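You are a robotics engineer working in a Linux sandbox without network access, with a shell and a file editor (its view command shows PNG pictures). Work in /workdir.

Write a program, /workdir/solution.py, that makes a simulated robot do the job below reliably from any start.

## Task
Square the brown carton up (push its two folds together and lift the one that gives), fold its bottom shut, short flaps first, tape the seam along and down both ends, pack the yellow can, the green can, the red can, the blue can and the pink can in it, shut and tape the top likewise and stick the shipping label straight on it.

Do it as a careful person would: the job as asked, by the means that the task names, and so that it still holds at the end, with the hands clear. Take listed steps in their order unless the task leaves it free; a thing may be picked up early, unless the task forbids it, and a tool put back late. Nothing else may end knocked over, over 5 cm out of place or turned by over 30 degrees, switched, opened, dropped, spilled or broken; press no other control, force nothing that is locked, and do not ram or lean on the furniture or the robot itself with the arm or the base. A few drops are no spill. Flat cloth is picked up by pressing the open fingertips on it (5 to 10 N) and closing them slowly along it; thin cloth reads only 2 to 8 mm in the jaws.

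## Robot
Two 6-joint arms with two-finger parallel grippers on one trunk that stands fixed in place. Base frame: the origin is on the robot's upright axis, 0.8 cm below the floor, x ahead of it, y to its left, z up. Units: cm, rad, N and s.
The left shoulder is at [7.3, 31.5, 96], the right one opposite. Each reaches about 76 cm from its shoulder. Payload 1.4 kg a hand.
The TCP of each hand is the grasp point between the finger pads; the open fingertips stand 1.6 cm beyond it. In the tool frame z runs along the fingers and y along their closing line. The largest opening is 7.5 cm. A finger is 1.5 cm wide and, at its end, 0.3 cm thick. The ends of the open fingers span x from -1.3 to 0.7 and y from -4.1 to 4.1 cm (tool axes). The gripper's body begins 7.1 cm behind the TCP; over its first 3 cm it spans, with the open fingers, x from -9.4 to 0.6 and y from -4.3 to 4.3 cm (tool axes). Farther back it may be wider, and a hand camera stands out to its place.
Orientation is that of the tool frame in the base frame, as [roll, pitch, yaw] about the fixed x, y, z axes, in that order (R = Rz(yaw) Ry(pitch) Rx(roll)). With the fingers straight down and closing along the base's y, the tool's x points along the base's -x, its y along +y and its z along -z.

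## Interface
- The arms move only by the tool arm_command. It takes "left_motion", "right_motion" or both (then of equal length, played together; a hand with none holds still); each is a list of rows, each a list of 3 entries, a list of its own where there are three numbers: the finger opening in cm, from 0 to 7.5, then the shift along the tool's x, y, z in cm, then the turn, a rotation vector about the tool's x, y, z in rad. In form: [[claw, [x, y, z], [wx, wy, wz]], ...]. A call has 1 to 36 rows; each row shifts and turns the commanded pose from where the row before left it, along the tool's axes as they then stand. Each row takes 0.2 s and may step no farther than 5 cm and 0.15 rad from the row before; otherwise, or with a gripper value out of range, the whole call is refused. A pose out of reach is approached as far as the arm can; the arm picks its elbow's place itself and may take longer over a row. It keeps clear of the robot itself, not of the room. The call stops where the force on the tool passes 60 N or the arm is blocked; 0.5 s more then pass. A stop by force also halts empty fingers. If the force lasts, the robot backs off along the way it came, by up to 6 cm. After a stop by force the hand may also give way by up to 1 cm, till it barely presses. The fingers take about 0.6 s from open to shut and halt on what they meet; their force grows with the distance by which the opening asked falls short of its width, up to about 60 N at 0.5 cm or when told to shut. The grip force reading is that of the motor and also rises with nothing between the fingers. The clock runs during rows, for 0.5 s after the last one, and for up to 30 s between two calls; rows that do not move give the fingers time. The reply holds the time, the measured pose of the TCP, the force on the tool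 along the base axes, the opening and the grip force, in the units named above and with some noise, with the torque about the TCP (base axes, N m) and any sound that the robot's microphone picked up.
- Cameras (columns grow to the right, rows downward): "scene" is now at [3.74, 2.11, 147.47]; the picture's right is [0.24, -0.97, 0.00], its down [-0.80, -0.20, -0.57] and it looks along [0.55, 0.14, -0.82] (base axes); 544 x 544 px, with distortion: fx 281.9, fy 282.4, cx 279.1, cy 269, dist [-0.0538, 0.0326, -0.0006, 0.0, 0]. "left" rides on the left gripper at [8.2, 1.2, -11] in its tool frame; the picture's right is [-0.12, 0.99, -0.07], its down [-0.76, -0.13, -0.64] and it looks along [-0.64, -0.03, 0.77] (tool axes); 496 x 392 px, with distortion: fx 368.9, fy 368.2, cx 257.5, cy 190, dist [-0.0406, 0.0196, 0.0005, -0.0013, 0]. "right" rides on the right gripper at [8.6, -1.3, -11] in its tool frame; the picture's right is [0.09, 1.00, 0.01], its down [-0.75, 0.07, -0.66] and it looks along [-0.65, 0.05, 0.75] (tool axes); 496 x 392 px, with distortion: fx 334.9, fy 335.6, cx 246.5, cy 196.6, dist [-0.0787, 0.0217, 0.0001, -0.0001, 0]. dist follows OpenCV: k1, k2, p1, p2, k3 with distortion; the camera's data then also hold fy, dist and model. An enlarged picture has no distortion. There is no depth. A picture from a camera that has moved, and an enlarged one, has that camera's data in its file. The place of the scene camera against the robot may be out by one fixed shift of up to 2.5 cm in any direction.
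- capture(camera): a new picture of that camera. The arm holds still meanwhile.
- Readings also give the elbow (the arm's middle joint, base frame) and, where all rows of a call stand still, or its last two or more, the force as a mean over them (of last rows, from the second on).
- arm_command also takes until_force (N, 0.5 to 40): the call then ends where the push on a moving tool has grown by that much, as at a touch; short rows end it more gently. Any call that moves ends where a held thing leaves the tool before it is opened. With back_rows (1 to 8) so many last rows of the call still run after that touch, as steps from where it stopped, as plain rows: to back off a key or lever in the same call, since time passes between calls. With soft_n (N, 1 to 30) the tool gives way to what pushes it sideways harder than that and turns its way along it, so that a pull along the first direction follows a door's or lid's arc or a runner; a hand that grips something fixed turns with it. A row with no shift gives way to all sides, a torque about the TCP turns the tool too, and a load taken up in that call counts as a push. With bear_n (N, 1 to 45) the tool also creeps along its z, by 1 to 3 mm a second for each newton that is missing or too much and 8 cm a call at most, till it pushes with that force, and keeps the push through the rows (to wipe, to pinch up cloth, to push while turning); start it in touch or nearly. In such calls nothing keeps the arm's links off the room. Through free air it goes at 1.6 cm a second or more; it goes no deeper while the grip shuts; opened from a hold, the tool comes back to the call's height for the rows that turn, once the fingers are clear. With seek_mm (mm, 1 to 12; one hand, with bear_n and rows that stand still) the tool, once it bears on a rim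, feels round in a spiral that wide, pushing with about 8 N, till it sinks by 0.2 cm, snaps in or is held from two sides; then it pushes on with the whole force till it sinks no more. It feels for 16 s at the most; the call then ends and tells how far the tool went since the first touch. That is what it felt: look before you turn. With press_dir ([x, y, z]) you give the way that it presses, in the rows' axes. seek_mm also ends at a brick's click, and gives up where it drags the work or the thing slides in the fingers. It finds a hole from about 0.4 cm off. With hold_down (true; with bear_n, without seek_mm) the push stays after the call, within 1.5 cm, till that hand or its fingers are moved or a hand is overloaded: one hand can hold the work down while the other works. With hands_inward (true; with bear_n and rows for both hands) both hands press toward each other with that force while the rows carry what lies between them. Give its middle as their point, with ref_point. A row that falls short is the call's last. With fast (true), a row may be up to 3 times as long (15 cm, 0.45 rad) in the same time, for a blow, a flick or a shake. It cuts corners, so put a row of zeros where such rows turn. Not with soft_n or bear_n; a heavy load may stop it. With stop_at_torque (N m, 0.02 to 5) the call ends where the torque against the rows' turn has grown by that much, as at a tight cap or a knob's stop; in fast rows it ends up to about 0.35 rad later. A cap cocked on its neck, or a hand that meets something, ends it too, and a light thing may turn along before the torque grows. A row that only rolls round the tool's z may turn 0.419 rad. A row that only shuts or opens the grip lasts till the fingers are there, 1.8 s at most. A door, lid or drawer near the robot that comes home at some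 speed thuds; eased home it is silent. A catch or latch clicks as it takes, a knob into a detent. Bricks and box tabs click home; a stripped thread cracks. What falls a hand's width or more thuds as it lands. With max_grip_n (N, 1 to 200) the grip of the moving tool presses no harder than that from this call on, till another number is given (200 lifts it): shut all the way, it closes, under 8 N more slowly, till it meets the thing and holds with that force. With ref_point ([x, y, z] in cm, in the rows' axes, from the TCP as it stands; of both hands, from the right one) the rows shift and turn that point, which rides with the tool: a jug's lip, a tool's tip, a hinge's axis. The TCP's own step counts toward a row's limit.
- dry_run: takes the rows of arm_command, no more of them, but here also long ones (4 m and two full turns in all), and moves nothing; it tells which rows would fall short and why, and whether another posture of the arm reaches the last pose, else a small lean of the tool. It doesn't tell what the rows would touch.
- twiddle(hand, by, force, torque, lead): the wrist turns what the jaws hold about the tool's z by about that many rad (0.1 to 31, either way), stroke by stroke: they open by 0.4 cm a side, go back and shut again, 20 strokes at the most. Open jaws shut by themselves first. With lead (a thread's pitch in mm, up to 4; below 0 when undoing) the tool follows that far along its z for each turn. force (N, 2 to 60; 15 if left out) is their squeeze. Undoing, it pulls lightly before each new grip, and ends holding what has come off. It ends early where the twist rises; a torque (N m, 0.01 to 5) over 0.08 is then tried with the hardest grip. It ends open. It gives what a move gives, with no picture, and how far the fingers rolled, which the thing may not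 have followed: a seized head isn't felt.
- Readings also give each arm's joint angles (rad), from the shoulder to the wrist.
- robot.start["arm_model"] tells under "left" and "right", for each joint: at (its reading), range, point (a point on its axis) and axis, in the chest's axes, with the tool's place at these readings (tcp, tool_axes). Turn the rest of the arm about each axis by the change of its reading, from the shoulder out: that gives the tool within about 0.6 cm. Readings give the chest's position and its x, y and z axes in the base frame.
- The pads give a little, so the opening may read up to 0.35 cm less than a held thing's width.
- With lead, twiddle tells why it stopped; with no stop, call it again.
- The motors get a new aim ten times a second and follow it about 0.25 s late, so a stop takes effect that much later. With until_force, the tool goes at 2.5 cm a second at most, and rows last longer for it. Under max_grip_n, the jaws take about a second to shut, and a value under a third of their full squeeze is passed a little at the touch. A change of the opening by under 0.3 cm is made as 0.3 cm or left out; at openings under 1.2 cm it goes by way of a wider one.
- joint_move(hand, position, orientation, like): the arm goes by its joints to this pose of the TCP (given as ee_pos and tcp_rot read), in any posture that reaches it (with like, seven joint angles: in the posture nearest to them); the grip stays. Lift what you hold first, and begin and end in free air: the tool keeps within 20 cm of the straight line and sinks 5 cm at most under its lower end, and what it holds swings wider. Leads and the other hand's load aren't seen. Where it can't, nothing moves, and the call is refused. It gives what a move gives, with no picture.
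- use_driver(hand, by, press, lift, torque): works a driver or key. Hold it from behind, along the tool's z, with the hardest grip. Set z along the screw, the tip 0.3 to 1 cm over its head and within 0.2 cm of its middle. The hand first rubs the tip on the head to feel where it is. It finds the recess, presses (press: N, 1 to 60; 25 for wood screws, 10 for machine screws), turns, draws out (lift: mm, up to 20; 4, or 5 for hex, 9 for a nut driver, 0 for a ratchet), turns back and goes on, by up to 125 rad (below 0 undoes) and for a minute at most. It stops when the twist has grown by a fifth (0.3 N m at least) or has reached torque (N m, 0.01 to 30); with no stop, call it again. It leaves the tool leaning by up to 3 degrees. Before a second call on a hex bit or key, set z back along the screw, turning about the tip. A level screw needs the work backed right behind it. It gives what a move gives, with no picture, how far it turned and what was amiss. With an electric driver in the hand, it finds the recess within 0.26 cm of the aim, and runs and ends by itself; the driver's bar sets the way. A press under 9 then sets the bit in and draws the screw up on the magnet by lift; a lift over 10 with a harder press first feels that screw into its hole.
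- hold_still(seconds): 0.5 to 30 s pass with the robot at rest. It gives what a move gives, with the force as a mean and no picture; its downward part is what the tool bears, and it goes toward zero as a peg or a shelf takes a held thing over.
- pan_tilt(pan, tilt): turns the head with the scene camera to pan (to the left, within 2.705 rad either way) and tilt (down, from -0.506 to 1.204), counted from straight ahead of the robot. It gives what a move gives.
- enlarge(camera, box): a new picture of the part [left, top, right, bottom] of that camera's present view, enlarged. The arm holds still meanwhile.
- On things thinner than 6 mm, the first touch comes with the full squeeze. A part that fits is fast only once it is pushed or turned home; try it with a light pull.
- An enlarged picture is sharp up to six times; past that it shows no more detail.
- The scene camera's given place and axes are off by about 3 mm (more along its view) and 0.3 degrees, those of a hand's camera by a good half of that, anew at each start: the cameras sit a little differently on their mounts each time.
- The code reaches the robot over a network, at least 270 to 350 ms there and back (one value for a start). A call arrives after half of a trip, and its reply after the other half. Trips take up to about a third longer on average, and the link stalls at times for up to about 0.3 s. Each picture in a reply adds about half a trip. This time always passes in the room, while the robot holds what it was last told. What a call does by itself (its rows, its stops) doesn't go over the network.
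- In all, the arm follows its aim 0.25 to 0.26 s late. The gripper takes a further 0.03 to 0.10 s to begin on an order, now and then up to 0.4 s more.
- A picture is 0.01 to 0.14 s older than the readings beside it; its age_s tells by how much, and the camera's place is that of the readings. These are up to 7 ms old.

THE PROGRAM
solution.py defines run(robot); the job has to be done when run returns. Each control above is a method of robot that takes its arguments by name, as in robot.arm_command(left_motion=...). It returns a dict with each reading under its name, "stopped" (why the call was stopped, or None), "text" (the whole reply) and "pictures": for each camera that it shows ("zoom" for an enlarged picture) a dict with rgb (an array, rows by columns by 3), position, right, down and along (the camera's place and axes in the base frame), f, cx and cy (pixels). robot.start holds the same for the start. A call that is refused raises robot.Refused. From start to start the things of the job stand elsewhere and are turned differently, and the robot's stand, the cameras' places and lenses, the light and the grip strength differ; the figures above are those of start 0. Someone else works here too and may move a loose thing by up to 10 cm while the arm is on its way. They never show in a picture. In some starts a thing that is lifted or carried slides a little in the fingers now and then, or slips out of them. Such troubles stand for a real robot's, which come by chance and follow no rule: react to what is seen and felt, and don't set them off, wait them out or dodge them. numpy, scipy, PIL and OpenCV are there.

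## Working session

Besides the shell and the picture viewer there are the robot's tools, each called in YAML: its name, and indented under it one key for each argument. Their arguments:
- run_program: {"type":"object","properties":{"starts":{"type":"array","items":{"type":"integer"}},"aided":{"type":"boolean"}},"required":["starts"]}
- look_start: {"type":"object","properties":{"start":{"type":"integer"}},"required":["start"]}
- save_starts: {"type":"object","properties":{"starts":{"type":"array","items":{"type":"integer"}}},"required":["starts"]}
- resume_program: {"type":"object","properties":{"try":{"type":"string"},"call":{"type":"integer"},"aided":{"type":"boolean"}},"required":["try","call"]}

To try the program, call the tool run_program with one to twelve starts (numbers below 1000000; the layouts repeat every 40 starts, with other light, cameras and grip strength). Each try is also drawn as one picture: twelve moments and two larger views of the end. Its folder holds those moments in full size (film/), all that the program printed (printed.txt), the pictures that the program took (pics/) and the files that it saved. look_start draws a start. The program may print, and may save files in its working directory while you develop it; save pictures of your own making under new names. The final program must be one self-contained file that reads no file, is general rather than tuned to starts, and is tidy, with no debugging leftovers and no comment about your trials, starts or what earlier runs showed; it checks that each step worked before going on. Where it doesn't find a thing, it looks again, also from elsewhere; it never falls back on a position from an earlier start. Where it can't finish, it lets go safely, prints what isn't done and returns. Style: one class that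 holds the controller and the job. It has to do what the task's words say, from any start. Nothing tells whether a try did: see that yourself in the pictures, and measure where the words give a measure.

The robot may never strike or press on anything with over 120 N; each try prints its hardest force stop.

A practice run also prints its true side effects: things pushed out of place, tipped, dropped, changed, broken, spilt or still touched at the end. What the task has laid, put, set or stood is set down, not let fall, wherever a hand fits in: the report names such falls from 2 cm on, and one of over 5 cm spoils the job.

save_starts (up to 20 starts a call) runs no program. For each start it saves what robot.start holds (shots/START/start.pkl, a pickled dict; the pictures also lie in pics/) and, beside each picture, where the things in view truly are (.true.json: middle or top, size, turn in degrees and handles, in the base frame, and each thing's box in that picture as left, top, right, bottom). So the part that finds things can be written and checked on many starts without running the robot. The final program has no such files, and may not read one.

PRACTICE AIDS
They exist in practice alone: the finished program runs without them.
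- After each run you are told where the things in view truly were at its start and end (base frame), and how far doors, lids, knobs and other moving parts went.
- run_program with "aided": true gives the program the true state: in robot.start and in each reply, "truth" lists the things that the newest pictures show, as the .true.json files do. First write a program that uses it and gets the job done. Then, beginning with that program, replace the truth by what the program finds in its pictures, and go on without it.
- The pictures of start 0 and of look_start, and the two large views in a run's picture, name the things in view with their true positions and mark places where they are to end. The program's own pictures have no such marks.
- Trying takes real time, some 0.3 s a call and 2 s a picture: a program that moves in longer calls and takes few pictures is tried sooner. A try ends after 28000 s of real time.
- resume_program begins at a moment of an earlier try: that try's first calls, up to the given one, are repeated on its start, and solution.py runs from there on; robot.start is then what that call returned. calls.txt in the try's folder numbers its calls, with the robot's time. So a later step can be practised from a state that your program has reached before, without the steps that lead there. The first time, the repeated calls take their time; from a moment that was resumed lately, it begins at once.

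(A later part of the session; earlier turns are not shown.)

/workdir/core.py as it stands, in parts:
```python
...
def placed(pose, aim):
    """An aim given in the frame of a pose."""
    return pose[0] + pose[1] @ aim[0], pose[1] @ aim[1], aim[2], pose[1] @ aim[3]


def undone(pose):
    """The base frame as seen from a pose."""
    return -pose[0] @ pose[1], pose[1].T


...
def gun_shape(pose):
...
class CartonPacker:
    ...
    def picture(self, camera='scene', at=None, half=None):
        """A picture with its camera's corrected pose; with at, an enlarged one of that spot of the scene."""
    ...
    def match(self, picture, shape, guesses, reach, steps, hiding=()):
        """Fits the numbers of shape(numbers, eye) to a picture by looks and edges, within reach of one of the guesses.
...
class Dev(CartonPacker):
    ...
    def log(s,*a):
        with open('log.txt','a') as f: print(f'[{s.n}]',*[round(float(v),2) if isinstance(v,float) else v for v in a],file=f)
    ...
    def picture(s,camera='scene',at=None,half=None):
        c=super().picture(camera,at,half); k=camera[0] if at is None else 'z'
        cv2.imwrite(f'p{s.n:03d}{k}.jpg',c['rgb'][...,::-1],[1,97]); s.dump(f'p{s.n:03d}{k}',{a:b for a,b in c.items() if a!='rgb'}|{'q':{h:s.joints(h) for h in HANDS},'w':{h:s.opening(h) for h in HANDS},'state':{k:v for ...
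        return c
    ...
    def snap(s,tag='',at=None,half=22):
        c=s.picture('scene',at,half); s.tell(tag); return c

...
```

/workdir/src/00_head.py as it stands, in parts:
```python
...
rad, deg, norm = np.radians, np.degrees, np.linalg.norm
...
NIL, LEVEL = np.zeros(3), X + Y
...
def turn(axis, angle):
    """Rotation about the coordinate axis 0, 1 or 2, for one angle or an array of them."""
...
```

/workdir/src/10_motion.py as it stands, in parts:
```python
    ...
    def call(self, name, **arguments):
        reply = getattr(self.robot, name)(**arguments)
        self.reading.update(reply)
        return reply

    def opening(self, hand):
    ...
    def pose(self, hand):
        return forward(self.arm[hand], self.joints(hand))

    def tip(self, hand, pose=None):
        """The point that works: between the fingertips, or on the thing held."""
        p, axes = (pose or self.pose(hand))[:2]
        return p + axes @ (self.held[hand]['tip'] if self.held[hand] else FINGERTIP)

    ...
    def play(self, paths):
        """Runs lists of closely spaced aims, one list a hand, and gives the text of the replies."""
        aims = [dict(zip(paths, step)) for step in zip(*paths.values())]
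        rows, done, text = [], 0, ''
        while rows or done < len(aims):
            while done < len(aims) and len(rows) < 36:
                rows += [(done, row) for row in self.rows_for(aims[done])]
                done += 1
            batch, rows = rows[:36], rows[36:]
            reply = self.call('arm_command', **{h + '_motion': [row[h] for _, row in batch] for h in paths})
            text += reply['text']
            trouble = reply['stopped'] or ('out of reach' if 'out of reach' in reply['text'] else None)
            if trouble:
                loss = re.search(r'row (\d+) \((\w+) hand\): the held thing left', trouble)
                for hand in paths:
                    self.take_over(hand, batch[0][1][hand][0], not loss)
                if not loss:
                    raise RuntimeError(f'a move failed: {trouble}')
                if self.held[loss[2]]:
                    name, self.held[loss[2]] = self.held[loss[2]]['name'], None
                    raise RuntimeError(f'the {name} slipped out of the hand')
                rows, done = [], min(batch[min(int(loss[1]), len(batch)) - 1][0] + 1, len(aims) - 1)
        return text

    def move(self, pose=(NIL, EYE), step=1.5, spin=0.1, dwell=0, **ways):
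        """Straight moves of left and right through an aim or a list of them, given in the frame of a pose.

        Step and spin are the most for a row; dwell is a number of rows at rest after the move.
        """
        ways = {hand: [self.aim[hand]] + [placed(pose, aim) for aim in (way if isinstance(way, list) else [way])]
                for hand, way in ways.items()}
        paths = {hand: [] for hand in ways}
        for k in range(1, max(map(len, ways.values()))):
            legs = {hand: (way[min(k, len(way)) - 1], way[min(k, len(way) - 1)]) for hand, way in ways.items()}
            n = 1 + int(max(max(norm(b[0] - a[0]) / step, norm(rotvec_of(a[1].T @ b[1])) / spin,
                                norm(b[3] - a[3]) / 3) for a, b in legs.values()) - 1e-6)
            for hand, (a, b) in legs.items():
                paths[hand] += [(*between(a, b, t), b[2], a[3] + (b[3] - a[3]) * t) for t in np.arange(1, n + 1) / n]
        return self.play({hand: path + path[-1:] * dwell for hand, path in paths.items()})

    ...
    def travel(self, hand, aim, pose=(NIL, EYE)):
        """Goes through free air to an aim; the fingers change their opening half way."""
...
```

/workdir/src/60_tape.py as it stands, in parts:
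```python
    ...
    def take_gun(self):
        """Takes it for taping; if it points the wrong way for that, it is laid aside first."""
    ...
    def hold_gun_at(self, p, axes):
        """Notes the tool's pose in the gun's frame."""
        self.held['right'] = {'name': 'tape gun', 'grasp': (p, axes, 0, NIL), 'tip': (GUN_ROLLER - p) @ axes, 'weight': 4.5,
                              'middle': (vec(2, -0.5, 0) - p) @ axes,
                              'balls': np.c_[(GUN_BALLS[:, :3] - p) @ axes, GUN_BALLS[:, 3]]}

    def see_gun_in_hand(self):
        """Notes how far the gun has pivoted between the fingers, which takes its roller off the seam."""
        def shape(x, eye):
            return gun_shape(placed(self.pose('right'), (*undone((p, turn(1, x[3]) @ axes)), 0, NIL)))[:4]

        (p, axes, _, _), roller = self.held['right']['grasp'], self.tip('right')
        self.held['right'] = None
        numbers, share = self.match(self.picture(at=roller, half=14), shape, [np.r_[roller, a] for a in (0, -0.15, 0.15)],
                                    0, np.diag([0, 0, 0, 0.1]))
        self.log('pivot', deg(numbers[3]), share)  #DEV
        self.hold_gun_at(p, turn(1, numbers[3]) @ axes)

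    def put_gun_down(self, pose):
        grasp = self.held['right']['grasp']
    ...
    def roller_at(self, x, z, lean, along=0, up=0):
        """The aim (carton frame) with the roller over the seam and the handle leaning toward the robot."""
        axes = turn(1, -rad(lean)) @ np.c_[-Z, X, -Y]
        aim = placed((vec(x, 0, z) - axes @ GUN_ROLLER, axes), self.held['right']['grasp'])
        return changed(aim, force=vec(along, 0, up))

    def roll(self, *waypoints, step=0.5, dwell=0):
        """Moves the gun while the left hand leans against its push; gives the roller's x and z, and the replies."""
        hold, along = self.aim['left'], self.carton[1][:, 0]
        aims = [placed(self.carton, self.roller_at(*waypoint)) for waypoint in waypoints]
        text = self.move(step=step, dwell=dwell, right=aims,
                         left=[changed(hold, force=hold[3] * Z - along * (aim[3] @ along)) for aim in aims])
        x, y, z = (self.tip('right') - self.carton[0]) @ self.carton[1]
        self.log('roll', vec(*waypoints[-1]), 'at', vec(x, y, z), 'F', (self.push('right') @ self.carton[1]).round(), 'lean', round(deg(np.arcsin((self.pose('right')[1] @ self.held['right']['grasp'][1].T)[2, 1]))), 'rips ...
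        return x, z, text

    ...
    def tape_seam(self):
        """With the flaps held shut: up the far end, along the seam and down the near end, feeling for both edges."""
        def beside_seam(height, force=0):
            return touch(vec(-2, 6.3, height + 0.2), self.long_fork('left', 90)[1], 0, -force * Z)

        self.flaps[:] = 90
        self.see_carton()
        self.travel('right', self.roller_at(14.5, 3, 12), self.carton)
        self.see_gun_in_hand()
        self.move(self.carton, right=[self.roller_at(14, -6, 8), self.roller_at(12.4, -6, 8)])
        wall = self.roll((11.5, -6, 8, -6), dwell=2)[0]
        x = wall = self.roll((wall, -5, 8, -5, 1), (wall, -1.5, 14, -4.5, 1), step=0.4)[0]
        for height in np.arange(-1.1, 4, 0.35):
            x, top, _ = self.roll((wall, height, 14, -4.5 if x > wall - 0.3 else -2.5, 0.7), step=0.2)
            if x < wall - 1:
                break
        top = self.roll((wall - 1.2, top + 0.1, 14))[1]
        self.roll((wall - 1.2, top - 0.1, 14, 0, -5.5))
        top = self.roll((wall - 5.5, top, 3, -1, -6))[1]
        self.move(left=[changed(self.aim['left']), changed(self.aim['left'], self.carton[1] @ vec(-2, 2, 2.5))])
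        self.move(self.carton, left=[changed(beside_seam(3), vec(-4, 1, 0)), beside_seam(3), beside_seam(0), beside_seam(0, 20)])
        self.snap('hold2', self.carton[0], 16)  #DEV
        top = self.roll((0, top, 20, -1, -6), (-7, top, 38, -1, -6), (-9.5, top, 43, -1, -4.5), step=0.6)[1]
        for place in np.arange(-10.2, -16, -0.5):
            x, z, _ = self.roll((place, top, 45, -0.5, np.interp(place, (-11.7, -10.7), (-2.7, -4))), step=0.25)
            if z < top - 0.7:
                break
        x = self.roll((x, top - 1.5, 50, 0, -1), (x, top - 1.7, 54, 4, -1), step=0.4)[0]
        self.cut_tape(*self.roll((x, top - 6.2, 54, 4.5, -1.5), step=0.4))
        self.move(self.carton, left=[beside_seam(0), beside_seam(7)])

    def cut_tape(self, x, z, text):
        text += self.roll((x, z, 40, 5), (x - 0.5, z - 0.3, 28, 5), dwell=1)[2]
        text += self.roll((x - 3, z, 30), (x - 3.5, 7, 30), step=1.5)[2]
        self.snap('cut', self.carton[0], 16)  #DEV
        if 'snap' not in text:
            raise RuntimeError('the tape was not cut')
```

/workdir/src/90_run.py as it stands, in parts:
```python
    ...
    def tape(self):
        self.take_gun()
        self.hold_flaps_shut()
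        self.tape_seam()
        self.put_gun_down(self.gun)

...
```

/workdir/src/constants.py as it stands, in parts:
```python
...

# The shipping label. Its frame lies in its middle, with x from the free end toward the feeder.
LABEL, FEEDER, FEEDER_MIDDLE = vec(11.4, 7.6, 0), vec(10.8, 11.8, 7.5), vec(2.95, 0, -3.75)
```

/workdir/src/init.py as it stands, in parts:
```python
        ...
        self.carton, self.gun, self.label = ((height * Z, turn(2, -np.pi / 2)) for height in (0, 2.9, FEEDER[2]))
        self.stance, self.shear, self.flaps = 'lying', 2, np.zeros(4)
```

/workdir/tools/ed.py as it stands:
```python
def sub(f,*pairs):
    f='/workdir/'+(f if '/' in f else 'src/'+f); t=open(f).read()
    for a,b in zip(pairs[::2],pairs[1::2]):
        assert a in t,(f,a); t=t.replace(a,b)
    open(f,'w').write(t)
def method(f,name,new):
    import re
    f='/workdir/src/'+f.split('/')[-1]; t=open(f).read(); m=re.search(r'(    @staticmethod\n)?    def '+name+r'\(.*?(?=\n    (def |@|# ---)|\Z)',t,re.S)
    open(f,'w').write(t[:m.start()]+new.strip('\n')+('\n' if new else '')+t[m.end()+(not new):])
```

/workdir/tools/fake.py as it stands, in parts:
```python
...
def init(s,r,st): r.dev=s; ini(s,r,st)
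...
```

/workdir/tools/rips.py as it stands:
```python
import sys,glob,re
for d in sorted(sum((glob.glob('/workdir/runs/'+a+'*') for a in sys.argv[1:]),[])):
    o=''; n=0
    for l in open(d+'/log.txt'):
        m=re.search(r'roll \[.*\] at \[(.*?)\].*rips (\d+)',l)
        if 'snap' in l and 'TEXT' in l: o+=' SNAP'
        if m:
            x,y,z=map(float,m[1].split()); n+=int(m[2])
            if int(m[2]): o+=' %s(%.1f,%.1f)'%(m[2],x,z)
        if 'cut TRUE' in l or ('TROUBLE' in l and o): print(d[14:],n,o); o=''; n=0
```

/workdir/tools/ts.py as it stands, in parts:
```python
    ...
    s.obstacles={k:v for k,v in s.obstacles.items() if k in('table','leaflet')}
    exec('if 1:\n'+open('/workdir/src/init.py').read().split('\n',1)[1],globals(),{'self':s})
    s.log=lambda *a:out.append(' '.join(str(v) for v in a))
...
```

```bash
cd /workdir && python3 tools/rips.py 095 097 099 | cut -c1-330; cat src/20_calib.py | sed -n 1,60p
```

```text
095_start121 13  2(11.5,-1.3) 1(7.8,1.4) 1(9.6,1.4) 1(5.3,1.3) 7(-10.1,1.2) 1(-11.8,-5.2) SNAP
095_start123 12  2(11.7,-1.1) 1(10.4,0.8) 1(5.8,0.8) 7(-9.8,0.9) 1(-11.1,-5.7) SNAP
095_start123 16  SNAP 2(11.4,-6.0) 2(11.5,-0.9) 1(11.0,0.4) 1(5.5,0.7) 7(-9.9,0.8) SNAP 3(-11.8,-5.9) SNAP
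095_start124 14  2(11.8,-1.2) 1(10.4,1.2) 1(5.7,1.2) 8(-10.0,1.3) 2(-11.8,-5.5) SNAP
095_start124 13  1(11.4,-5.9) SNAP 2(11.5,-0.9) 1(11.2,0.3) 1(5.6,1.1) 6(-9.9,1.1) SNAP 2(-11.9,-5.7) SNAP
095_start127 15  1(11.3,-5.9) 2(11.5,-1.2) 1(11.1,0.2) 1(9.9,1.1) 1(9.8,1.0) 1(5.6,1.0) 7(-10.0,1.1) 1(-11.8,-5.4) SNAP
095_start130 0 
095_start130 14  1(11.3,-5.5) 2(11.4,-1.7) 1(11.2,0.3) 1(9.2,1.7) 1(9.2,1.3) 1(4.6,1.2) 6(-9.9,1.2) SNAP 1(-11.3,-5.6) SNAP
095_start131 13  1(11.3,-1.3) 1(11.3,-0.8) 1(10.8,1.1) 1(9.9,2.3) 1(9.3,1.8) 1(4.9,1.8) 6(-10.4,1.5) 1(-12.0,-4.9) SNAP
095_start147 14  2(11.9,-1.1) 1(11.4,1.1) 1(5.9,1.5) 8(-10.1,1.5) 2(-11.7,-4.8) SNAP
095_start147 14  SNAP 2(11.6,-5.7) 2(11.7,-0.7) 1(9.8,1.1) 1(5.8,1.2) 5(-10.4,1.2) 1(-11.8,-5.1) SNAP 2(-12.3,-4.8)
095_start148 12  2(11.5,-1.1) 1(10.8,0.9) 1(5.0,1.3) 7(-10.2,1.2) 1(-12.0,-5.4) SNAP
099_start139 10  1(11.3,-5.8) 2(11.5,-1.0) SNAP 6(-10.2,1.0) 1(-11.6,-5.3) SNAP
099_start139 13  1(11.3,-5.8) 2(11.6,-1.1) 1(11.0,0.3) 1(5.3,1.0) 7(-10.3,1.1) 1(-11.6,-5.3) SNAP

    # ------------------------------------------------------------------ cameras

    def picture(self, camera='scene', at=None, half=None):
        """A picture with its camera's corrected pose; with at, an enlarged one of that spot of the scene."""
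        if at is None:
            raw = self.call('capture', camera=camera)['pictures'][camera]
        else:
            size = self.overview['rgb'].shape[0]
            r = min(size / 2, half * self.overview['focus'][0] / ((at - self.overview['position'])
                                                                  @ self.overview['axes'][:, 2]))
            u = np.clip(project(self.overview, at), r, size - r)
            raw = self.call('enlarge', camera=camera, box=[int(v) for v in np.r_[u - r, u + r]])['pictures']['zoom']
        position, axes = vec(*raw['position']), frame(vec(*raw['along']), vec(*raw['right']))
        if camera == 'scene':
            position, axes = position + self.camera_offset[:3], rotation(self.camera_offset[3:]) @ axes
        else:
            (read_p, read_axes), (p, true_axes) = self.read_pose(camera), self.pose(camera)
            correction = true_axes @ read_axes.T
            position, axes = p + correction @ (position - read_p), correction @ axes
        return {'rgb': np.asarray(raw['rgb'], np.uint8), 'position': position, 'axes': axes,
                'focus': vec(raw['f'], raw.get('fy', raw['f'])), 'centre': vec(raw['cx'], raw['cy']),
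                'k': raw.get('dist', (0, 0)), 'camera': camera}

    @staticmethod
    def features(picture):
        grey = cv2.normalize(cv2.cvtColor(picture['rgb'], cv2.COLOR_RGB2GRAY), None, 0, 255, cv2.NORM_MINMAX)
        points, looks = cv2.SIFT_create(1500, contrastThreshold=0.03).detectAndCompute(grey, None)
        return np.array([point.pt for point in points]), looks

    def find_leaflet(self):
        """The rough middle of the leaflet: where the table holds the most print."""
        points = on_level(self.overview, self.features(self.overview)[0], 85)
        points = points[(points[:, 0] > 45) & (norm(points[:, :2], axis=1) < 105)]
        near = norm(points[:, None] - points, axis=-1) < 18
        return points[near[near.sum(1).argmax()]].mean(0)

    def tour(self, hand, poses, opening, stops):
        """Visits some of the poses, as unlike each other as can be, and yields at each."""
        choice = np.array([q for q, margin in (inverse(self.arm[hand], *pose) for pose in poses) if margin > 0.2])
        choice = choice[self.clearance(hand, choice, opening) > 3]
        chosen = [PARKED]
        for _ in range(min(stops, len(choice))):
            apart = norm((choice[:, None] - np.array(chosen)) * vec(3, 2, 2, 1, 1, 0.7), axis=-1)
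            chosen.append(choice[apart.min(1).argmax()])
        del chosen[0]
        while chosen:
            q = chosen.pop(np.abs(chosen - self.posture[hand]).max(1).argmin())
            self.travel(hand, (*forward(self.arm[hand], q), opening, NIL))
            yield

    @staticmethod
    def poses_facing(hand, target):
        """Poses in which the hand's camera sees the target."""
        random = np.random.default_rng(0)
        for _ in range(1500):
            eye = random.uniform((18, -18, 94), (48, 40, 128)) * vec(1, -SIDE[hand], 1)
            axes = frame(target - eye, random.normal(size=3)) @ frame(vec(-0.54, 0, 0.84), X).T
            yield eye - axes @ vec(8.4, 0, -11), axes
```

```bash
cd /workdir && for r in 095_start130 095_start123 095_start124 095_start147; do echo $r; grep -n -A1 "TEXT.*snap" runs/$r/log.txt | grep -v "^--" | cut -c1-140; done; python3 tools/rips.py 08 090 091 092 093 094 097 098| cut -c1-200
```

```text
095_start130
167:[343] TEXT heard: snap, rip
168-[343] roll [-11.78  -5.04  54.     4.5   -1.5 ] at [-11.33  -1.29  -5.57] F [ 3.  1. -1.] lean 54 rips 1
169:[344] TEXT heard: snap
170-[344] roll [-11.83  -5.87  28.     5.  ] at [-11.24   0.42  -4.8 ] F [ 4. -1.  0.] lean 30 rips 0
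095_start123
128:[273] TEXT heard: snap
129-[273] roll [-11.61  -6.02  28.     5.  ] at [-11.4    0.88  -5.23] F [ 5.  0. -2.] lean 29 rips 0
224:[468] TEXT heard: rip, snap, rip
225-[468] roll [11.5 -6.   8.  -6. ] at [11.37  0.26 -5.99] F [-6. -0. -0.] lean 8 rips 2
241:[487] TEXT heard: rip, rip, snap, rip
242-[487] roll [-11.77  -5.44  54.     4.5   -1.5 ] at [-11.78  -0.23  -5.92] F [ 3. -2.  0.] lean 54 rips 3
243:[488] TEXT heard: snap
244-[488] roll [-12.28  -6.22  28.     5.  ] at [-12.26   1.13  -5.25] F [ 5. -1. -0.] lean 29 rips 0
095_start124
117:[245] TEXT heard: snap
118-[245] roll [-12.27  -5.78  28.     5.  ] at [-12.11   1.08  -4.58] F [ 5. -0. -1.] lean 29 rips 0
231:[468] TEXT heard: snap, rip, rip
232-[468] roll [11.4 -1.5 14.  -4.5  1. ] at [11.54  0.61 -0.89] F [-4. -0.  1.] lean 15 rips 2
249:[488] TEXT heard: rip, snap, rip
250-[488] roll [-11.84  -5.07  54.     4.5   -1.5 ] at [-11.87  -0.56  -5.65] F [ 5.  1. -1.] lean 54 rips 2
251:[489] TEXT heard: snap
252-[489] roll [-12.37  -5.95  28.     5.  ] at [-12.22   0.91  -4.94] F [ 6.  1. -2.] lean 29 rips 0
095_start147
120:[267] TEXT heard: snap
121-[267] roll [-12.24  -5.08  28.     5.  ] at [-12.25   0.57  -4.41] F [ 6.  1. -2.] lean 28 rips 0
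236:[495] TEXT heard: rip, snap, rip
237-[495] roll [11.5 -6.   8.  -6. ] at [11.56  0.26 -5.68] F [-6. -0. -1.] lean 8 rips 2
253:[514] TEXT heard: snap, rip, snap, rip, snap
254-[514] roll [-12.28  -5.37  28.     5.  ] at [-12.35   0.79  -4.77] F [ 4. -3.  2.] lean 28 rips 2
081_start18 14  1(10.7,-5.8) 2(10.5,0.2) 1(6.6,0.8) 1(4.0,0.8) 6(-9.4,0.9) SNAP 3(-12.0,-5.9) SNAP
084_start46 14  2(10.8,-0.5) SNAP 1(6.9,2.1) 1(4.8,2.1) 6(-9.2,2.2) 1(-10.0,2.2) 1(-13.4,0.7) 2(-13.0,-4.4) SNAP
085_start43 12  2(12.1,-1.3) 1(11.6,0.6) 1(6.2,1.2) 7(-9.9,1.1) 1(-11.2,-5.3) SNAP
085_start43 0 
085_start51 11  1(11.5,-1.3) 1(11.5,-0.9) 1(10.1,1.6) 1(5.8,1.7) 6(-9.8,1.6) 1(-11.9,-5.2) SNAP
085_start55 13  3(11.8,-1.3) 1(10.2,1.7) 1(5.7,1.8) 7(-10.2,1.6) 1(-11.8,-5.0) SNAP
085_start55 13  SNAP 2(12.0,-1.0) 1(10.3,1.6) 1(6.2,1.6) 7(-9.9,1.4) 1(-11.8,-5.3) SNAP 1(-12.2,-4.7)
086_start85 16  1(11.8,-5.8) 2(12.0,-1.3) 1(10.1,1.1) 1(5.8,0.9) 9(-10.2,1.1) 2(-11.8,-5.3) SNAP
087_start80 14  1(11.5,-6.0) 2(11.8,-1.5) 1(11.5,-0.2) 1(5.7,0.6) 7(-10.1,0.9) 1(-11.2,-1.5) 1(-11.3,-6.0) SNAP
087_start86 14  3(11.7,-1.1) 1(9.8,1.3) 1(5.3,1.3) 7(-10.3,1.4) 2(-11.8,-5.0) SNAP
087_start89 12  2(11.7,-1.4) 1(11.0,0.9) 1(5.7,1.3) 7(-9.9,1.4) 1(-11.8,-5.4) SNAP
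087_start89 15  1(11.2,-6.0) SNAP 2(11.4,-0.9) 1(10.7,0.8) 1(6.9,1.2) 8(-9.5,1.3) SNAP 2(-11.9,-5.7) SNAP
089_start81 13  3(11.6,-1.6) 1(10.2,1.2) 1(5.5,1.2) 7(-10.2,1.1) 1(-11.9,-5.7) SNAP
089_start83 14  1(11.3,-5.8) 2(11.5,-1.1) 1(10.1,1.4) 1(5.2,1.0) 7(-10.2,1.0) 1(-11.8,-1.1) 1(-11.8,-5.6) SNAP
089_start84 11  2(11.7,-1.1) 1(11.1,0.7) 1(5.5,1.2) 6(-10.2,1.3) 1(-11.7,-5.5) SNAP
089_start88 13  2(11.4,-1.5) 1(10.6,0.7) 1(5.1,0.9) 8(-10.0,1.1) 1(-12.0,-5.4) SNAP
089_start95 13  2(11.8,-1.3) 1(11.2,0.5) 1(6.0,1.1) 7(-9.8,1.3) 1(-11.6,-1.0) 1(-11.6,-5.3) SNAP
089_start97 14  1(11.3,-6.0) 2(11.6,-1.3) 1(10.0,0.7) 1(5.2,0.7) 8(-9.9,1.0) 1(-11.5,-5.4) SNAP
093_start97 14  1(11.4,-6.0) 2(11.5,-0.8) 1(11.0,-0.1) 1(5.4,0.4) 6(-9.8,0.6) SNAP 3(-11.4,-6.1) SNAP
```

```bash
cd /workdir && cat > /tmp/e.py <<'EOF'
import sys; sys.path.insert(0,'tools')
from ed import *
F='src/60_tape.py'
method(F,'see_gun_in_hand','''    def see_gun_in_hand(self):
        """Notes how far the gun has pivoted between the fingers, which takes its roller off the seam."""
        def shape(x, eye):
            return gun_shape(placed(self.pose('right'), (*undone((p, turn(1, x[3]) @ axes)), 0, NIL)))[:4]

        self.travel('right', self.roller_at(14.5, 6, 12), self.carton)
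        (p, axes, _, _), roller = self.held['right']['grasp'], self.tip('right')
        self.held['right'] = None
        guesses = [np.r_[roller, pivot] for pivot in (0, -0.15, 0.15)]
        numbers, share = self.match(self.picture(at=roller, half=14), shape, guesses, 0, np.diag([0, 0, 0, 0.1]))
        self.log('pivot', deg(numbers[3]), share)  #DEV
        self.hold_gun_at(p, turn(1, numbers[3] * (share > 0.78)) @ axes)
''')
sub(F,'''        self.travel('right', self.roller_at(14.5, 3, 12), self.carton)
        self.see_gun_in_hand()
''','''        self.travel('right', self.roller_at(14.5, 3, 12), self.carton)
        self.sounds = ''
''',
'''            if x < wall - 1:
                break
''','''            if x < wall - 1:
                break
        self.sounds += 'edge '
''',
'''        x = self.roll((x, top - 1.5, 50, 0, -1), (x, top - 1.7, 54, 4, -1), step=0.4)[0]
        self.cut_tape(*self.roll((x, top - 6.2, 54, 4.5, -1.5), step=0.4))
        self.move(self.carton, left=[beside_seam(0), beside_seam(7)])
''','''        x = self.roll((x, top - 1.5, 50, 0, -1), (x, top - 1.7, 54, 4, -1), step=0.4)[0]
        self.sounds += 'edge '
        self.cut_tape(*self.roll((x, top - 6.2, 54, 4.5, -1.5), step=0.4))
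        self.move(self.carton, left=[beside_seam(0), beside_seam(7)])
        self.log('sounds', self.sounds)  #DEV
        if not re.search(WHOLE_STRIP, self.sounds):
            raise RuntimeError('the tape did not run from end to end')
''',
'''"""Moves the gun while the left hand leans against its push; gives the roller's x and z, and the replies."""''',
'''"""Moves the gun while the left hand leans against its push, and gives the roller's x and z."""''',
'''        text = self.move(step=step, dwell=dwell, right=aims,
                         left=[''','''        n = len(self.sounds)  #DEV
        self.move(step=step, dwell=dwell, right=aims,
                  left=[''',
"text.count('rip,') + text.count('rip\\n') + text.endswith('rip'))","self.sounds[n:].count('rip'))",
"return x, z, text","return x, z",
"x, top, _ = self.roll","x, top = self.roll",
"x, z, _ = self.roll","x, z = self.roll")
method(F,'cut_tape','''    def cut_tape(self, x, z):
        """Tips the blade onto the tape, and takes the gun off the carton."""
        self.roll((x, z, 40, 5), (x - 0.5, z - 0.3, 28, 5), dwell=1)
        self.roll((x - 3, z, 30), (x - 3.5, 7, 30), step=1.5)
        self.snap('cut', self.carton[0], 16)  #DEV
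''')
sub('src/10_motion.py','''        self.reading.update(reply)
''','''        self.reading.update(reply)
        self.sounds += ''.join(sound + ' ' for sound in re.findall(r'\\b(rip|snap)\\b', reply['text']))
''','''"""Runs lists of closely spaced aims, one list a hand, and gives the text of the replies."""''','''"""Runs lists of closely spaced aims, one list a hand."""''',
"rows, done, text = [], 0, ''","rows, done = [], 0",
"            text += reply['text']\n","",
"        return text\n","",
"        return self.play({hand: path","        self.play({hand: path")
sub('src/constants.py','''
# The shipping label.''','''# What is heard of a whole strip, with the carton's edges marked: tape rips off the roll, and snaps where it ends
WHOLE_STRIP = r'rip rip edge (rip ){6,}edge rip .*snap'

# The shipping label.''')
sub('src/90_run.py','''        self.take_gun()
''','''        self.take_gun()
        self.see_gun_in_hand()
''')
sub('src/init.py',"self.stance, self.shear, self.flaps = 'lying', 2, np.zeros(4)","self.stance, self.shear, self.flaps, self.sounds = 'lying', 2, np.zeros(4), ''")
EOF
python3 /tmp/e.py; sed -n 95,145p src/60_tape.py; cat tools/fakeall.sh; sed -n 150,200p src/00_head.py
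```

```text
    @staticmethod
    def across_seam(height, opening, force=0):
        """The left hand's aim with one fingertip on each long flap, at the near end."""
        return touch(vec(-6.5, 0, height + 0.2), frame(0.3 * X - Z, -X), opening, -force * Z)

    def hold_flaps_shut(self):
        self.approach(left=lambda: self.across_seam(8.5, 7.5))
        self.move(self.carton, 1, dwell=3, left=[self.across_seam(*waypoint) for waypoint in (
            (7, 7.5), (3.6, 7.5), (2, 6.3, 4), (1, 5.7, 8), (0, 5.5, 24), (0, 3, 24))])
        self.expect('the long flaps do not go down', 'left')

    def tape_seam(self):
        """With the flaps held shut: up the far end, along the seam and down the near end, feeling for both edges."""
        def beside_seam(height, force=0):
            return touch(vec(-2, 6.3, height + 0.2), self.long_fork('left', 90)[1], 0, -force * Z)

        self.flaps[:] = 90
        self.see_carton()
        self.travel('right', self.roller_at(14.5, 3, 12), self.carton)
        self.sounds = ''
        self.move(self.carton, right=[self.roller_at(14, -6, 8), self.roller_at(12.4, -6, 8)])
        wall = self.roll((11.5, -6, 8, -6), dwell=2)[0]
        x = wall = self.roll((wall, -5, 8, -5, 1), (wall, -1.5, 14, -4.5, 1), step=0.4)[0]
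        for height in np.arange(-1.1, 4, 0.35):
            x, top = self.roll((wall, height, 14, -4.5 if x > wall - 0.3 else -2.5, 0.7), step=0.2)
            if x < wall - 1:
                break
        self.sounds += 'edge '
        top = self.roll((wall - 1.2, top + 0.1, 14))[1]
        self.roll((wall - 1.2, top - 0.1, 14, 0, -5.5))
        top = self.roll((wall - 5.5, top, 3, -1, -6))[1]
        self.move(left=[changed(self.aim['left']), changed(self.aim['left'], self.carton[1] @ vec(-2, 2, 2.5))])
        self.move(self.carton, left=[changed(beside_seam(3), vec(-4, 1, 0)), beside_seam(3), beside_seam(0), beside_seam(0, 20)])
        self.snap('hold2', self.carton[0], 16)  #DEV
        top = self.roll((0, top, 20, -1, -6), (-7, top, 38, -1, -6), (-9.5, top, 43, -1, -4.5), step=0.6)[1]
        for place in np.arange(-10.2, -16, -0.5):
            x, z = self.roll((place, top, 45, -0.5, np.interp(place, (-11.7, -10.7), (-2.7, -4))), step=0.25)
            if z < top - 0.7:
                break
        x = self.roll((x, top - 1.5, 50, 0, -1), (x, top - 1.7, 54, 4, -1), step=0.4)[0]
        self.sounds += 'edge '
        self.cut_tape(*self.roll((x, top - 6.2, 54, 4.5, -1.5), step=0.4))
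        self.move(self.carton, left=[beside_seam(0), beside_seam(7)])
        self.log('sounds', self.sounds)  #DEV
        if not re.search(WHOLE_STRIP, self.sounds):
            raise RuntimeError('the tape did not run from end to end')

    def cut_tape(self, x, z):
        """Tips the blade onto the tape, and takes the gun off the carton."""
        self.roll((x, z, 40, 5), (x - 0.5, z - 0.3, 28, 5), dwell=1)
#!/bin/bash
cd /workdir; echo "$@" | tr ' ' '\n' | xargs -P2 -I{} python3 tools/fake.py 078 {} | grep -v "^The carton" | tr -d "'" | sed 's/stick_label//; s/RuntimeError://; s/FAILED//'
def rays(picture, pixels):
    """Directions in the base frame that pixels look along."""
    n = seen = (pixels - picture['centre']) / picture['focus']
    for _ in range(5):
        r2 = (n ** 2).sum(-1, keepdims=True)
        n = seen / (1 + picture['k'][0] * r2 + picture['k'][1] * r2 ** 2)
    return unit(n @ picture['axes'][:, :2].T + picture['axes'][:, 2])


def on_level(picture, pixels, height):
    """Points at a given height that pixels show."""
    d = rays(picture, pixels)
    return picture['position'] + d * (height - picture['position'][2]) / d[..., 2:]


def fit(errors, x, tolerances):
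    """Gauss-Newton; errors(x) gives the measurements' errors, weighed robustly, and the priors' ones."""
    for tolerance in tolerances:
        measured, prior = errors(x)
        now = np.r_[measured, prior]
        weight = np.r_[(1 + (measured / tolerance) ** 2) ** -0.5, np.ones(len(prior))]
        slope = np.array([np.concatenate(errors(x + step)) - now for step in 1e-3 * np.eye(len(x))]) * 1e3
        x = x - np.linalg.lstsq((slope * weight).T, now * weight, rcond=None)[0]
    return x
#HELPERS
#SHAPES


class CartonPacker:
    """The controller of both arms, the eyes and the job. A step that fails raises RuntimeError."""

    def __init__(self, robot):
        self.robot = robot
        self.reading = dict(robot.start)
        self.arm = dict(ARMS)
        self.joint_offset = {hand: np.zeros(6) for hand in HANDS}
        self.camera_offset = np.zeros(6)
        self.obstacles = {'table': (vec(60, 0, 43), EYE, vec(45, 90, 43))}
        self.aim, self.posture, self.commanded = {}, {}, {}
        self.last_way = {hand: np.zeros(6) for hand in HANDS}
        self.held = {hand: None for hand in HANDS}
        for hand in HANDS:
            self.take_over(hand, self.opening(hand))
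#INIT
```

```bash
cd /workdir; grep -l "slipped out" runs/*/log.txt | head -20; ls runs/095_start124 | grep -v "^p[0-9]\|^truth\|^state"
```

```text
runs/087_start90/log.txt
runs/095_start124/log.txt
runs/095_start147/log.txt
calls.txt
film
film.png
log.txt
pics
printed.txt
sights.pkl
solution.py
```

```bash
cd /workdir && grep -h -B3 -A8 "slipped out" runs/095_start124/log.txt runs/095_start147/log.txt | cut -c1-200; cat runs/095_start124/printed.txt | cut -c1-400; grep -h "TROUBLE\|FAILED" runs/08[5-9]*/log.txt runs/095*/log.txt | sed 's/^\[[0-9]*\]//' | cut -c1-90 | sort | uniq -c | sort -rn | head -40
```

```text
[327] see blue can [43.9  36.5  81.8   0.    2.71] 0.67 off [ 0.4 -0.2  0.1  0. ]
[329] gripped | l [43.5 36.6 78.6] lag [-0.3  0.1 -0.4] F [-1. -0.  3.] w 5.25
[330] STOP stopped in row 4 (left hand): the held thing left the tool; the commanded pose is now the measured one
[330] TROUBLE the blue can slipped out of the hand
[338] SEARCH carton
[340] see carton [ 38.    9.   84.6 -18.   90.   -1.    0.   -1.    1. ] 0.98 T 
[340] spill 0.01
[341] see carton [  60.4    7.4   84.6   -1.    90.  -210.    50.    -3.    15. ] 0.89 T 
[341] spill 0.29
[342] see carton [  61.4    8.5   84.6    6.    90.  -210.    47.    -6.     9. ] 0.84 T 
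[342] spill 0.24
[343] see carton [ 38.1   9.   84.6 -18.   91.   -1.    0.   -1.    1. ] 0.98 T 
--
[387] see pink can [49.8  24.2  82.9   0.    2.79] 0.87 off [ 0.9 -0.4 -0.6 -0.1]
[389] gripped | l [49.7 24.3 80.1] lag [-0.1  0.2 -0.1] F [ 0. -0. -1.] w 5.6
[390] STOP stopped in row 5 (left hand): the held thing left the tool; the commanded pose is now the measured one
[390] TROUBLE the pink can slipped out of the hand
[396] LEANT 22.92
[398] SEARCH carton
[400] see carton [ 39.2   8.7  85.3 -19.   91.   -6.    3.   -2.    1. ] 0.97 T rt-1
[400] spill 0.02
[401] see carton [ 89.2 -21.6  85.3 -18.   90.  100.   61.    1.   12. ] 0.45 T rt-1
[401] spill 0.02
[402] see carton [ 83.3   4.2  85.3  -4.   91.  100.   55.   -2.   15. ] 0.45 T rt-1
[402] spill 0.09
Trying again: the blue can slipped out of the hand.
Stopped: the right arm does not reach. Not done: sticking the label on.
     53  TROUBLE the fold does not give
     20  TROUBLE the red can could not be gripped
     20  TROUBLE a move failed: out of reach
     18  TROUBLE there is no free spot for the red can
     14  TROUBLE a hand does not get down to its fold
      8  FAILED | the fold does not give
      8  FAILED | a move failed: out of reach
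      7  TROUBLE a short flap does not fold
      4  TROUBLE the right long flap does not fold
      4  TROUBLE the right arm does not reach
      4  TROUBLE the green can could not be gripped
      4  TROUBLE the fingers missed a flap
      4  TROUBLE a short flap does not go down
      4  FAILED | there is no free spot for the red can
      4  FAILED | the red can could not be gripped
      3  TROUBLE there is no free spot for the pink can
      3  FAILED | the right arm does not reach
      3  FAILED | a hand does not get down to its fold
      2  TROUBLE the near short flap does not fold
      2  TROUBLE the flat carton does not slide
      2  TROUBLE the carton does not stay open
      2  TROUBLE the carton does not follow the hands
      2  TROUBLE a move failed: stopped in row 15 (right hand): the arm was blocked (hand on somet
      2  TROUBLE a long flap does not fold
      2  FAILED | a short flap does not go down
      2  FAILED | a short flap does not fold
      2  FAILED f(); s.save(k) | self.stand_carton_up() | self.approach(right=lambda: changed(pinc
      2  FAILED f(); s.save(k) | self.fold_bottom_long_flaps() | raise RuntimeError('the long flap
      1  TROUBLE the tape was not cut
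      1  TROUBLE the right arm finds no free way
      1  TROUBLE the red can is out of reach
      1  TROUBLE the pink can slipped out of the hand
      1  TROUBLE the green can slipped out of the hand
      1  TROUBLE the far short flap does not fold
      1  TROUBLE the carton does not stay in its place
      1  TROUBLE the carton does not follow the hand
      1  TROUBLE the blue can slipped out of the hand
      1  TROUBLE a move failed: stopped in row 9 (left hand): the arm was blocked (hand on somethi
      1  TROUBLE a move failed: stopped in row 6 (right hand): the force on the tool passed its li
      1  TROUBLE a move failed: stopped in row 3 (left hand): the force on the tool passed its lim
```

```bash
cd /workdir && for d in runs/090* runs/09[1-9]*; do grep -h "seated\|lifted" $d/log.txt | sed 's/  */ /g; s/ w [0-9.-]*//g' | cut -c1-150 | sed "s/^/${d:5} /"; done | head -60
```

```text
092_start83 [286] lifted | l [ 42.7 7.2 103.2] lag [-0.4 -0.3 -0.1] F [-3. -8. -0.] | r [ 38.7 -7.5 102.3] lag [-0.1 -0. -1. ] F [2. 8. 1.]
092_start83 [287] lifted TRUE babo=90 frbo=90 frto=1 lebo=94 lewa=87 ribo=95 ([37.9, -7.1, 105.3], -17.0, 92) [40.5, 0.3, 110.1]
095_start120 [125] seated | l [42.1 20.8 75.3] lag [-0.1 -0. 0.1] F [-1. -9. -3.] | r [ 38.7 -14.7 75.6] lag [-0.2 0.1 -0.1] F [1. 8. 0.]
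095_start120 [127] lifted 0.3 | l [42.3 21.5 75.2] lag [0.1 0.6 0.1] F [ -1. -11. -5.] | r [ 39.7 -12.5 84.7] lag [ 0.4 -2.7 -1.5] F [ 1. 18. -4.]
095_start120 [156] seated | l [41.6 20.8 75.3] lag [-0.1 -0.1 0.1] F [-1. -9. -3.] | r [ 37.7 -14.7 75.7] lag [-0.3 0.1 -0.1] F [1. 8. 0.]
095_start120 [158] lifted 3.3 | l [41.6 20.7 75.3] lag [-0.1 -0.1 0.1] F [-1. -8. -2.] | r [38.7 -9.3 87.1] lag [0.2 0.5 0.8] F [ 1. 7. -4.]
095_start121 [153] seated | l [40.2 26. 74.6] lag [-0. -0.1 0.1] F [-1. -8. -3.] | r [39.7 -9.7 75.2] lag [-0.1 -0.1 0.2] F [ 0. 9. -0.]
095_start121 [155] lifted 3.3 | l [40.2 26. 74.6] lag [-0. -0.1 0.1] F [-1. -8. -3.] | r [40.1 -4.2 86.4] lag [0.2 0.5 1. ] F [-0. 8. -4.]
095_start123 [128] seated | l [42.9 18.3 74.4] lag [-0. 0. 0.2] F [-2. -9. -3.] | r [ 33.7 -16.2 74.6] lag [-0.5 0.2 -0.1] F [2. 7. 1.]
095_start123 [130] lifted 0.2 | l [43.9 19.5 74.4] lag [0.9 1.2 0.2] F [ -3. -12. -5.] | r [ 33.9 -13.4 83.3] lag [-1.5 -1.8 -1.9] F [ 4. 13. -1.]
095_start123 [157] seated | l [43. 18.8 74.4] lag [-0.2 0.1 0.1] F [-2. -9. -3.] | r [ 33.5 -15.6 74.7] lag [-0.4 0.2 -0.1] F [2. 8. 0.]
095_start123 [159] lifted 3.2 | l [43.2 18.8 74.4] lag [-0. 0.1 0.1] F [-2. -8. -3.] | r [ 35.3 -10.5 86. ] lag [0.2 0.5 0.7] F [ 2. 8. -6.]
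095_start124 [129] seated | l [43.5 14. 73.3] lag [-0.2 -0.2 0.1] F [-1. -8. -3.] | r [ 41.4 -21.7 73.7] lag [-0.2 -0.1 -0.1] F [ 1. 10. -1.]
095_start124 [131] lifted 3.2 | l [43.4 14. 73.3] lag [-0.3 -0.2 0.1] F [-1. -7. -3.] | r [ 41.8 -16.3 84.9] lag [-0. 0.3 0.6] F [ 1. 9. -5.]
095_start127 [129] seated | l [44.3 28.5 73.3] lag [-0.1 -0.1 0.2] F [-1. -8. -3.] | r [39.5 -6.8 73.8] lag [-0. 0. -0.] F [ 1. 9. -1.]
095_start127 [131] lifted 3.4 | l [44.3 28.5 73.3] lag [-0.1 -0.1 0.1] F [-1. -8. -2.] | r [40.5 -1. 85.6] lag [0.4 0.9 1.3] F [ 1. 6. -4.]
095_start130 [144] seated | l [43.1 16. 74.7] lag [-0. 0. 0.2] F [-2. -9. -3.] | r [ 32.8 -18.2 75.2] lag [-0.4 0.2 -0.1] F [2. 7. 1.]
095_start130 [146] lifted 0.4 | l [44.1 17.2 74.7] lag [1. 1.2 0.2] F [ -4. -12. -5.] | r [ 33.6 -15. 84.6] lag [-1. -1.4 -1.2] F [ 5. 14. -4.]
095_start130 [173] seated | l [42.9 15.6 74.7] lag [0.1 0. 0.1] F [-3. -9. -3.] | r [ 32.9 -18.7 75.4] lag [-0.3 0.2 0. ] F [2. 7. 1.]
095_start130 [175] lifted 3.0 | l [43. 15.7 74.7] lag [0.1 0.2 0.1] F [-3. -8. -3.] | r [ 34.7 -13.6 86.6] lag [0.2 0.6 0.7] F [ 2. 7. -4.]
095_start131 [135] seated | l [40.3 12.4 73.3] lag [-0.2 -0.1 0.1] F [-0. -9. -4.] | r [ 40. -23.2 73.9] lag [-0.1 0.1 0. ] F [-0. 9. -0.]
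095_start131 [137] lifted 5.9 | l [39.9 10.9 73.6] lag [-0.6 -1.5 0.4] F [ 1. -1. 2.] | r [ 39.8 -16.6 84.9] lag [-0.4 1.8 0.4] F [ 0. -0. 2.]
095_start131 [172] seated | l [39.7 12.7 73.3] lag [-0.4 -0.1 0.1] F [ 0. -9. -4.] | r [ 40.3 -22.9 74.3] lag [-0.1 0. 0. ] F [-0. 9. 0.]
095_start131 [174] lifted 3.0 | l [39.9 12.6 73.3] lag [-0.2 -0.2 0.1] F [-0. -7. -3.] | r [ 40.2 -17.8 85.2] lag [-0.2 0.2 0.4] F [ 0. 8. -4.]
095_start139 [145] seated | l [43.2 14.3 74.2] lag [-0.1 -0.2 0.2] F [-2. -8. -3.] | r [ 34. -20.1 74.8] lag [-0.2 0. -0.1] F [2. 9. 0.]
095_start139 [147] lifted 3.2 | l [43.2 14.3 74.2] lag [-0.1 -0.3 0.2] F [-2. -7. -2.] | r [ 35.6 -14.9 86.1] lag [0.1 0.4 0.7] F [ 2. 8. -5.]
095_start147 [150] seated | l [41.8 17.8 73.9] lag [-0. -0.1 0.1] F [-0. -8. -3.] | r [ 41.2 -18. 74.6] lag [-0.1 -0. 0.1] F [-0. 9. -1.]
095_start147 [152] lifted 3.0 | l [41.8 17.8 73.9] lag [ 0. -0. 0.1] F [-0. -8. -3.] | r [ 41.4 -12.7 85.6] lag [-0. 0.3 0.6] F [ 1. 9. -4.]
095_start148 [140] seated | l [44.3 14.2 73.5] lag [-0.2 -0.1 0.3] F [ 0. -9. -4.] | r [ 44.8 -21.4 74. ] lag [-0.2 0.1 -0.1] F [-0. 9. 0.]
095_start148 [142] lifted 3.2 | l [44.2 14.3 73.4] lag [-0.2 -0.1 0.1] F [-0. -8. -3.] | r [ 44.7 -15.8 85.2] lag [-0.1 0.7 0.6] F [ 0. 7. -3.]grep: runs/096_start18/log.txt: No such file or directory
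```

```bash
cd /workdir && grep -H "see label\|plan " runs/08*/log.txt runs/09*/log.txt | grep -v "feeder" | sed 's/runs.//; s/.log.txt//' | cut -c1-150; grep -h "see label on" runs/095*/log.txt | awk '{ if ($0 ~ /off/) print }' | cut -c1-120 | awk -F'off' '{print $2}' | grep -v "[0-9][0-9]\." | tr '\n' ' '
```

```text
087_start89:[483] see label [ 53.1 -35.2  80.8  -2. ] 0.0 off [  1.1  -1.8 -10.7  -0.5]
093_start97:[513] plan [42.  6. 85.] 22.0 -1 30
093_start97:[528] see label [ 67.  -21.6  81.  -35. ] 0.01 off [  2.9  -2.8 -11.2  -1. ]
093_start97:[555] see label [43.1  3.2 85.  22. ] 0.99 off [-0.  -0.6 -0.1 -0.2]
095_start123:[500] plan [42.    6.   85.71] 22.0 -1 30
095_start123:[515] see label [ 64.9 -17.2  81.7  -1. ] 0.0 off [  2.8  -0.4 -10.8  -1. ]
095_start123:[542] see label [43.   2.9 85.7 22. ] 1.0 off [ 0.7 -0.3  0.1  0.2]
095_start124:[501] plan [41.02  0.28 84.6 ] -17.24 -1 30
095_start124:[508] see label [ 59.  -33.3  80.6 -22. ] 0.0 off [  2.1  -1.4 -11.1  -0.8]
095_start147:[526] plan [42.05  0.09 85.3 ] -13.8 -1 30
095_start147:[533] see label [ 58.5 -39.   81.3 -38. ] 0.0 off [  2.5  -2.  -11.2  -1.6]
095_start147:[565] see label [ 40.8  -2.5  85.3 -13. ] 0.98 off [ 0.7 -0.3 -0.3  0.5]
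 [-0.7  0.2  0.1  0.3]  [ 0.8 -0.3 -0.2  0.5]  [ 1.2 -0.3 -0.6 -0. ]  [ 0.2 -0.2  0.1 -0. ]  [ 0.5 -0.2  0.1 -0. ]  [ 0.1 -0.6 -0.2  0.2]  [-0.  -0.6 -0.1  0.2]  [-0.  -0.6 -0.1  0.2]  [ 1.6 -0.4 -0.9 -0.2]  [-0.4 -0.2 -0.1 -0.5]  [ 0.4 -0.5 -0.   0.6]  [ 0.4 -0.2 -0.6  0. ]  [ 0.6 -0.3 -0.2 -0.4]  [ 0.7 -0.3 -0.2 -0.6]  [ 0.7 -0.3 -0.2 -0.6]  [ 0.9 -0.1 -0.7  0.5] 
```

```bash
cd /workdir && tail -22 runs/095_start124/log.txt | cut -c1-170
```

```text
[491] cut TRUE babo=90 bato=90 frto=90 leto=90 rito=90 ([38.7, -6.7, 78.9], 163.0, 90) [41.0, 0.7, 73.9]
[499] see tape gun [ 36.  -41.1  76.  -70. ] 0.98 off [-0.1 -0.6 -0.1  0.3]
[499] CHECKPOINT put_gun_back  t 1063.8
[499] CHECKPOINT stick_label  t 1063.8
[501] see label on its feeder [ 59.  -33.3  80.6 -22. ] 0.63 off [-0.  -0.6 -0.1  0.2]
[501] plan [41.02  0.28 84.6 ] -17.24 -1 30
[503] see label on its feeder [ 59.  -33.3  80.6 -22. ] 0.61 off [-0.  -0.6 -0.1  0.2]
[508] see label [ 59.  -33.3  80.6 -22. ] 0.0 off [  2.1  -1.4 -11.1  -0.8]
[510] see carton [ 41.    0.2  84.6 -18.   93.   90.   90.   90.   90. ] 0.35 T bt90 ft90 lt90 lw87 rt90
[510] SEARCH carton
[512] see carton [ 43.2  -0.5  84.6 -17.   93.   90.   90.   90.   90. ] 0.33 T bt90 ft90 lt90 lw87 rt90
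[512] spill 0.0
[513] see carton [59.6 -1.9 84.6  2.  93.  90.  90.  90.  90. ] 0.22 T bt90 ft90 lt90 lw87 rt90
[513] spill 0.1
[514] see carton [94.3 15.5 84.6 10.  93.  90.  90.  90.  90. ] 0.34 T bt90 ft90 lt90 lw87 rt90
[514] spill 0.09
[516] see carton [ 76.   70.4  84.6 -17.   93.   90.   90.   90.   90. ] 0.93 T bt90 ft90 lt90 lw87
[516] spill 0.34
[516] TROUBLE the right arm does not reach
[516] FAILED | the right arm does not reach
[517] LEANT 22.92
[525] CHECKPOINT end t 1107.7
```

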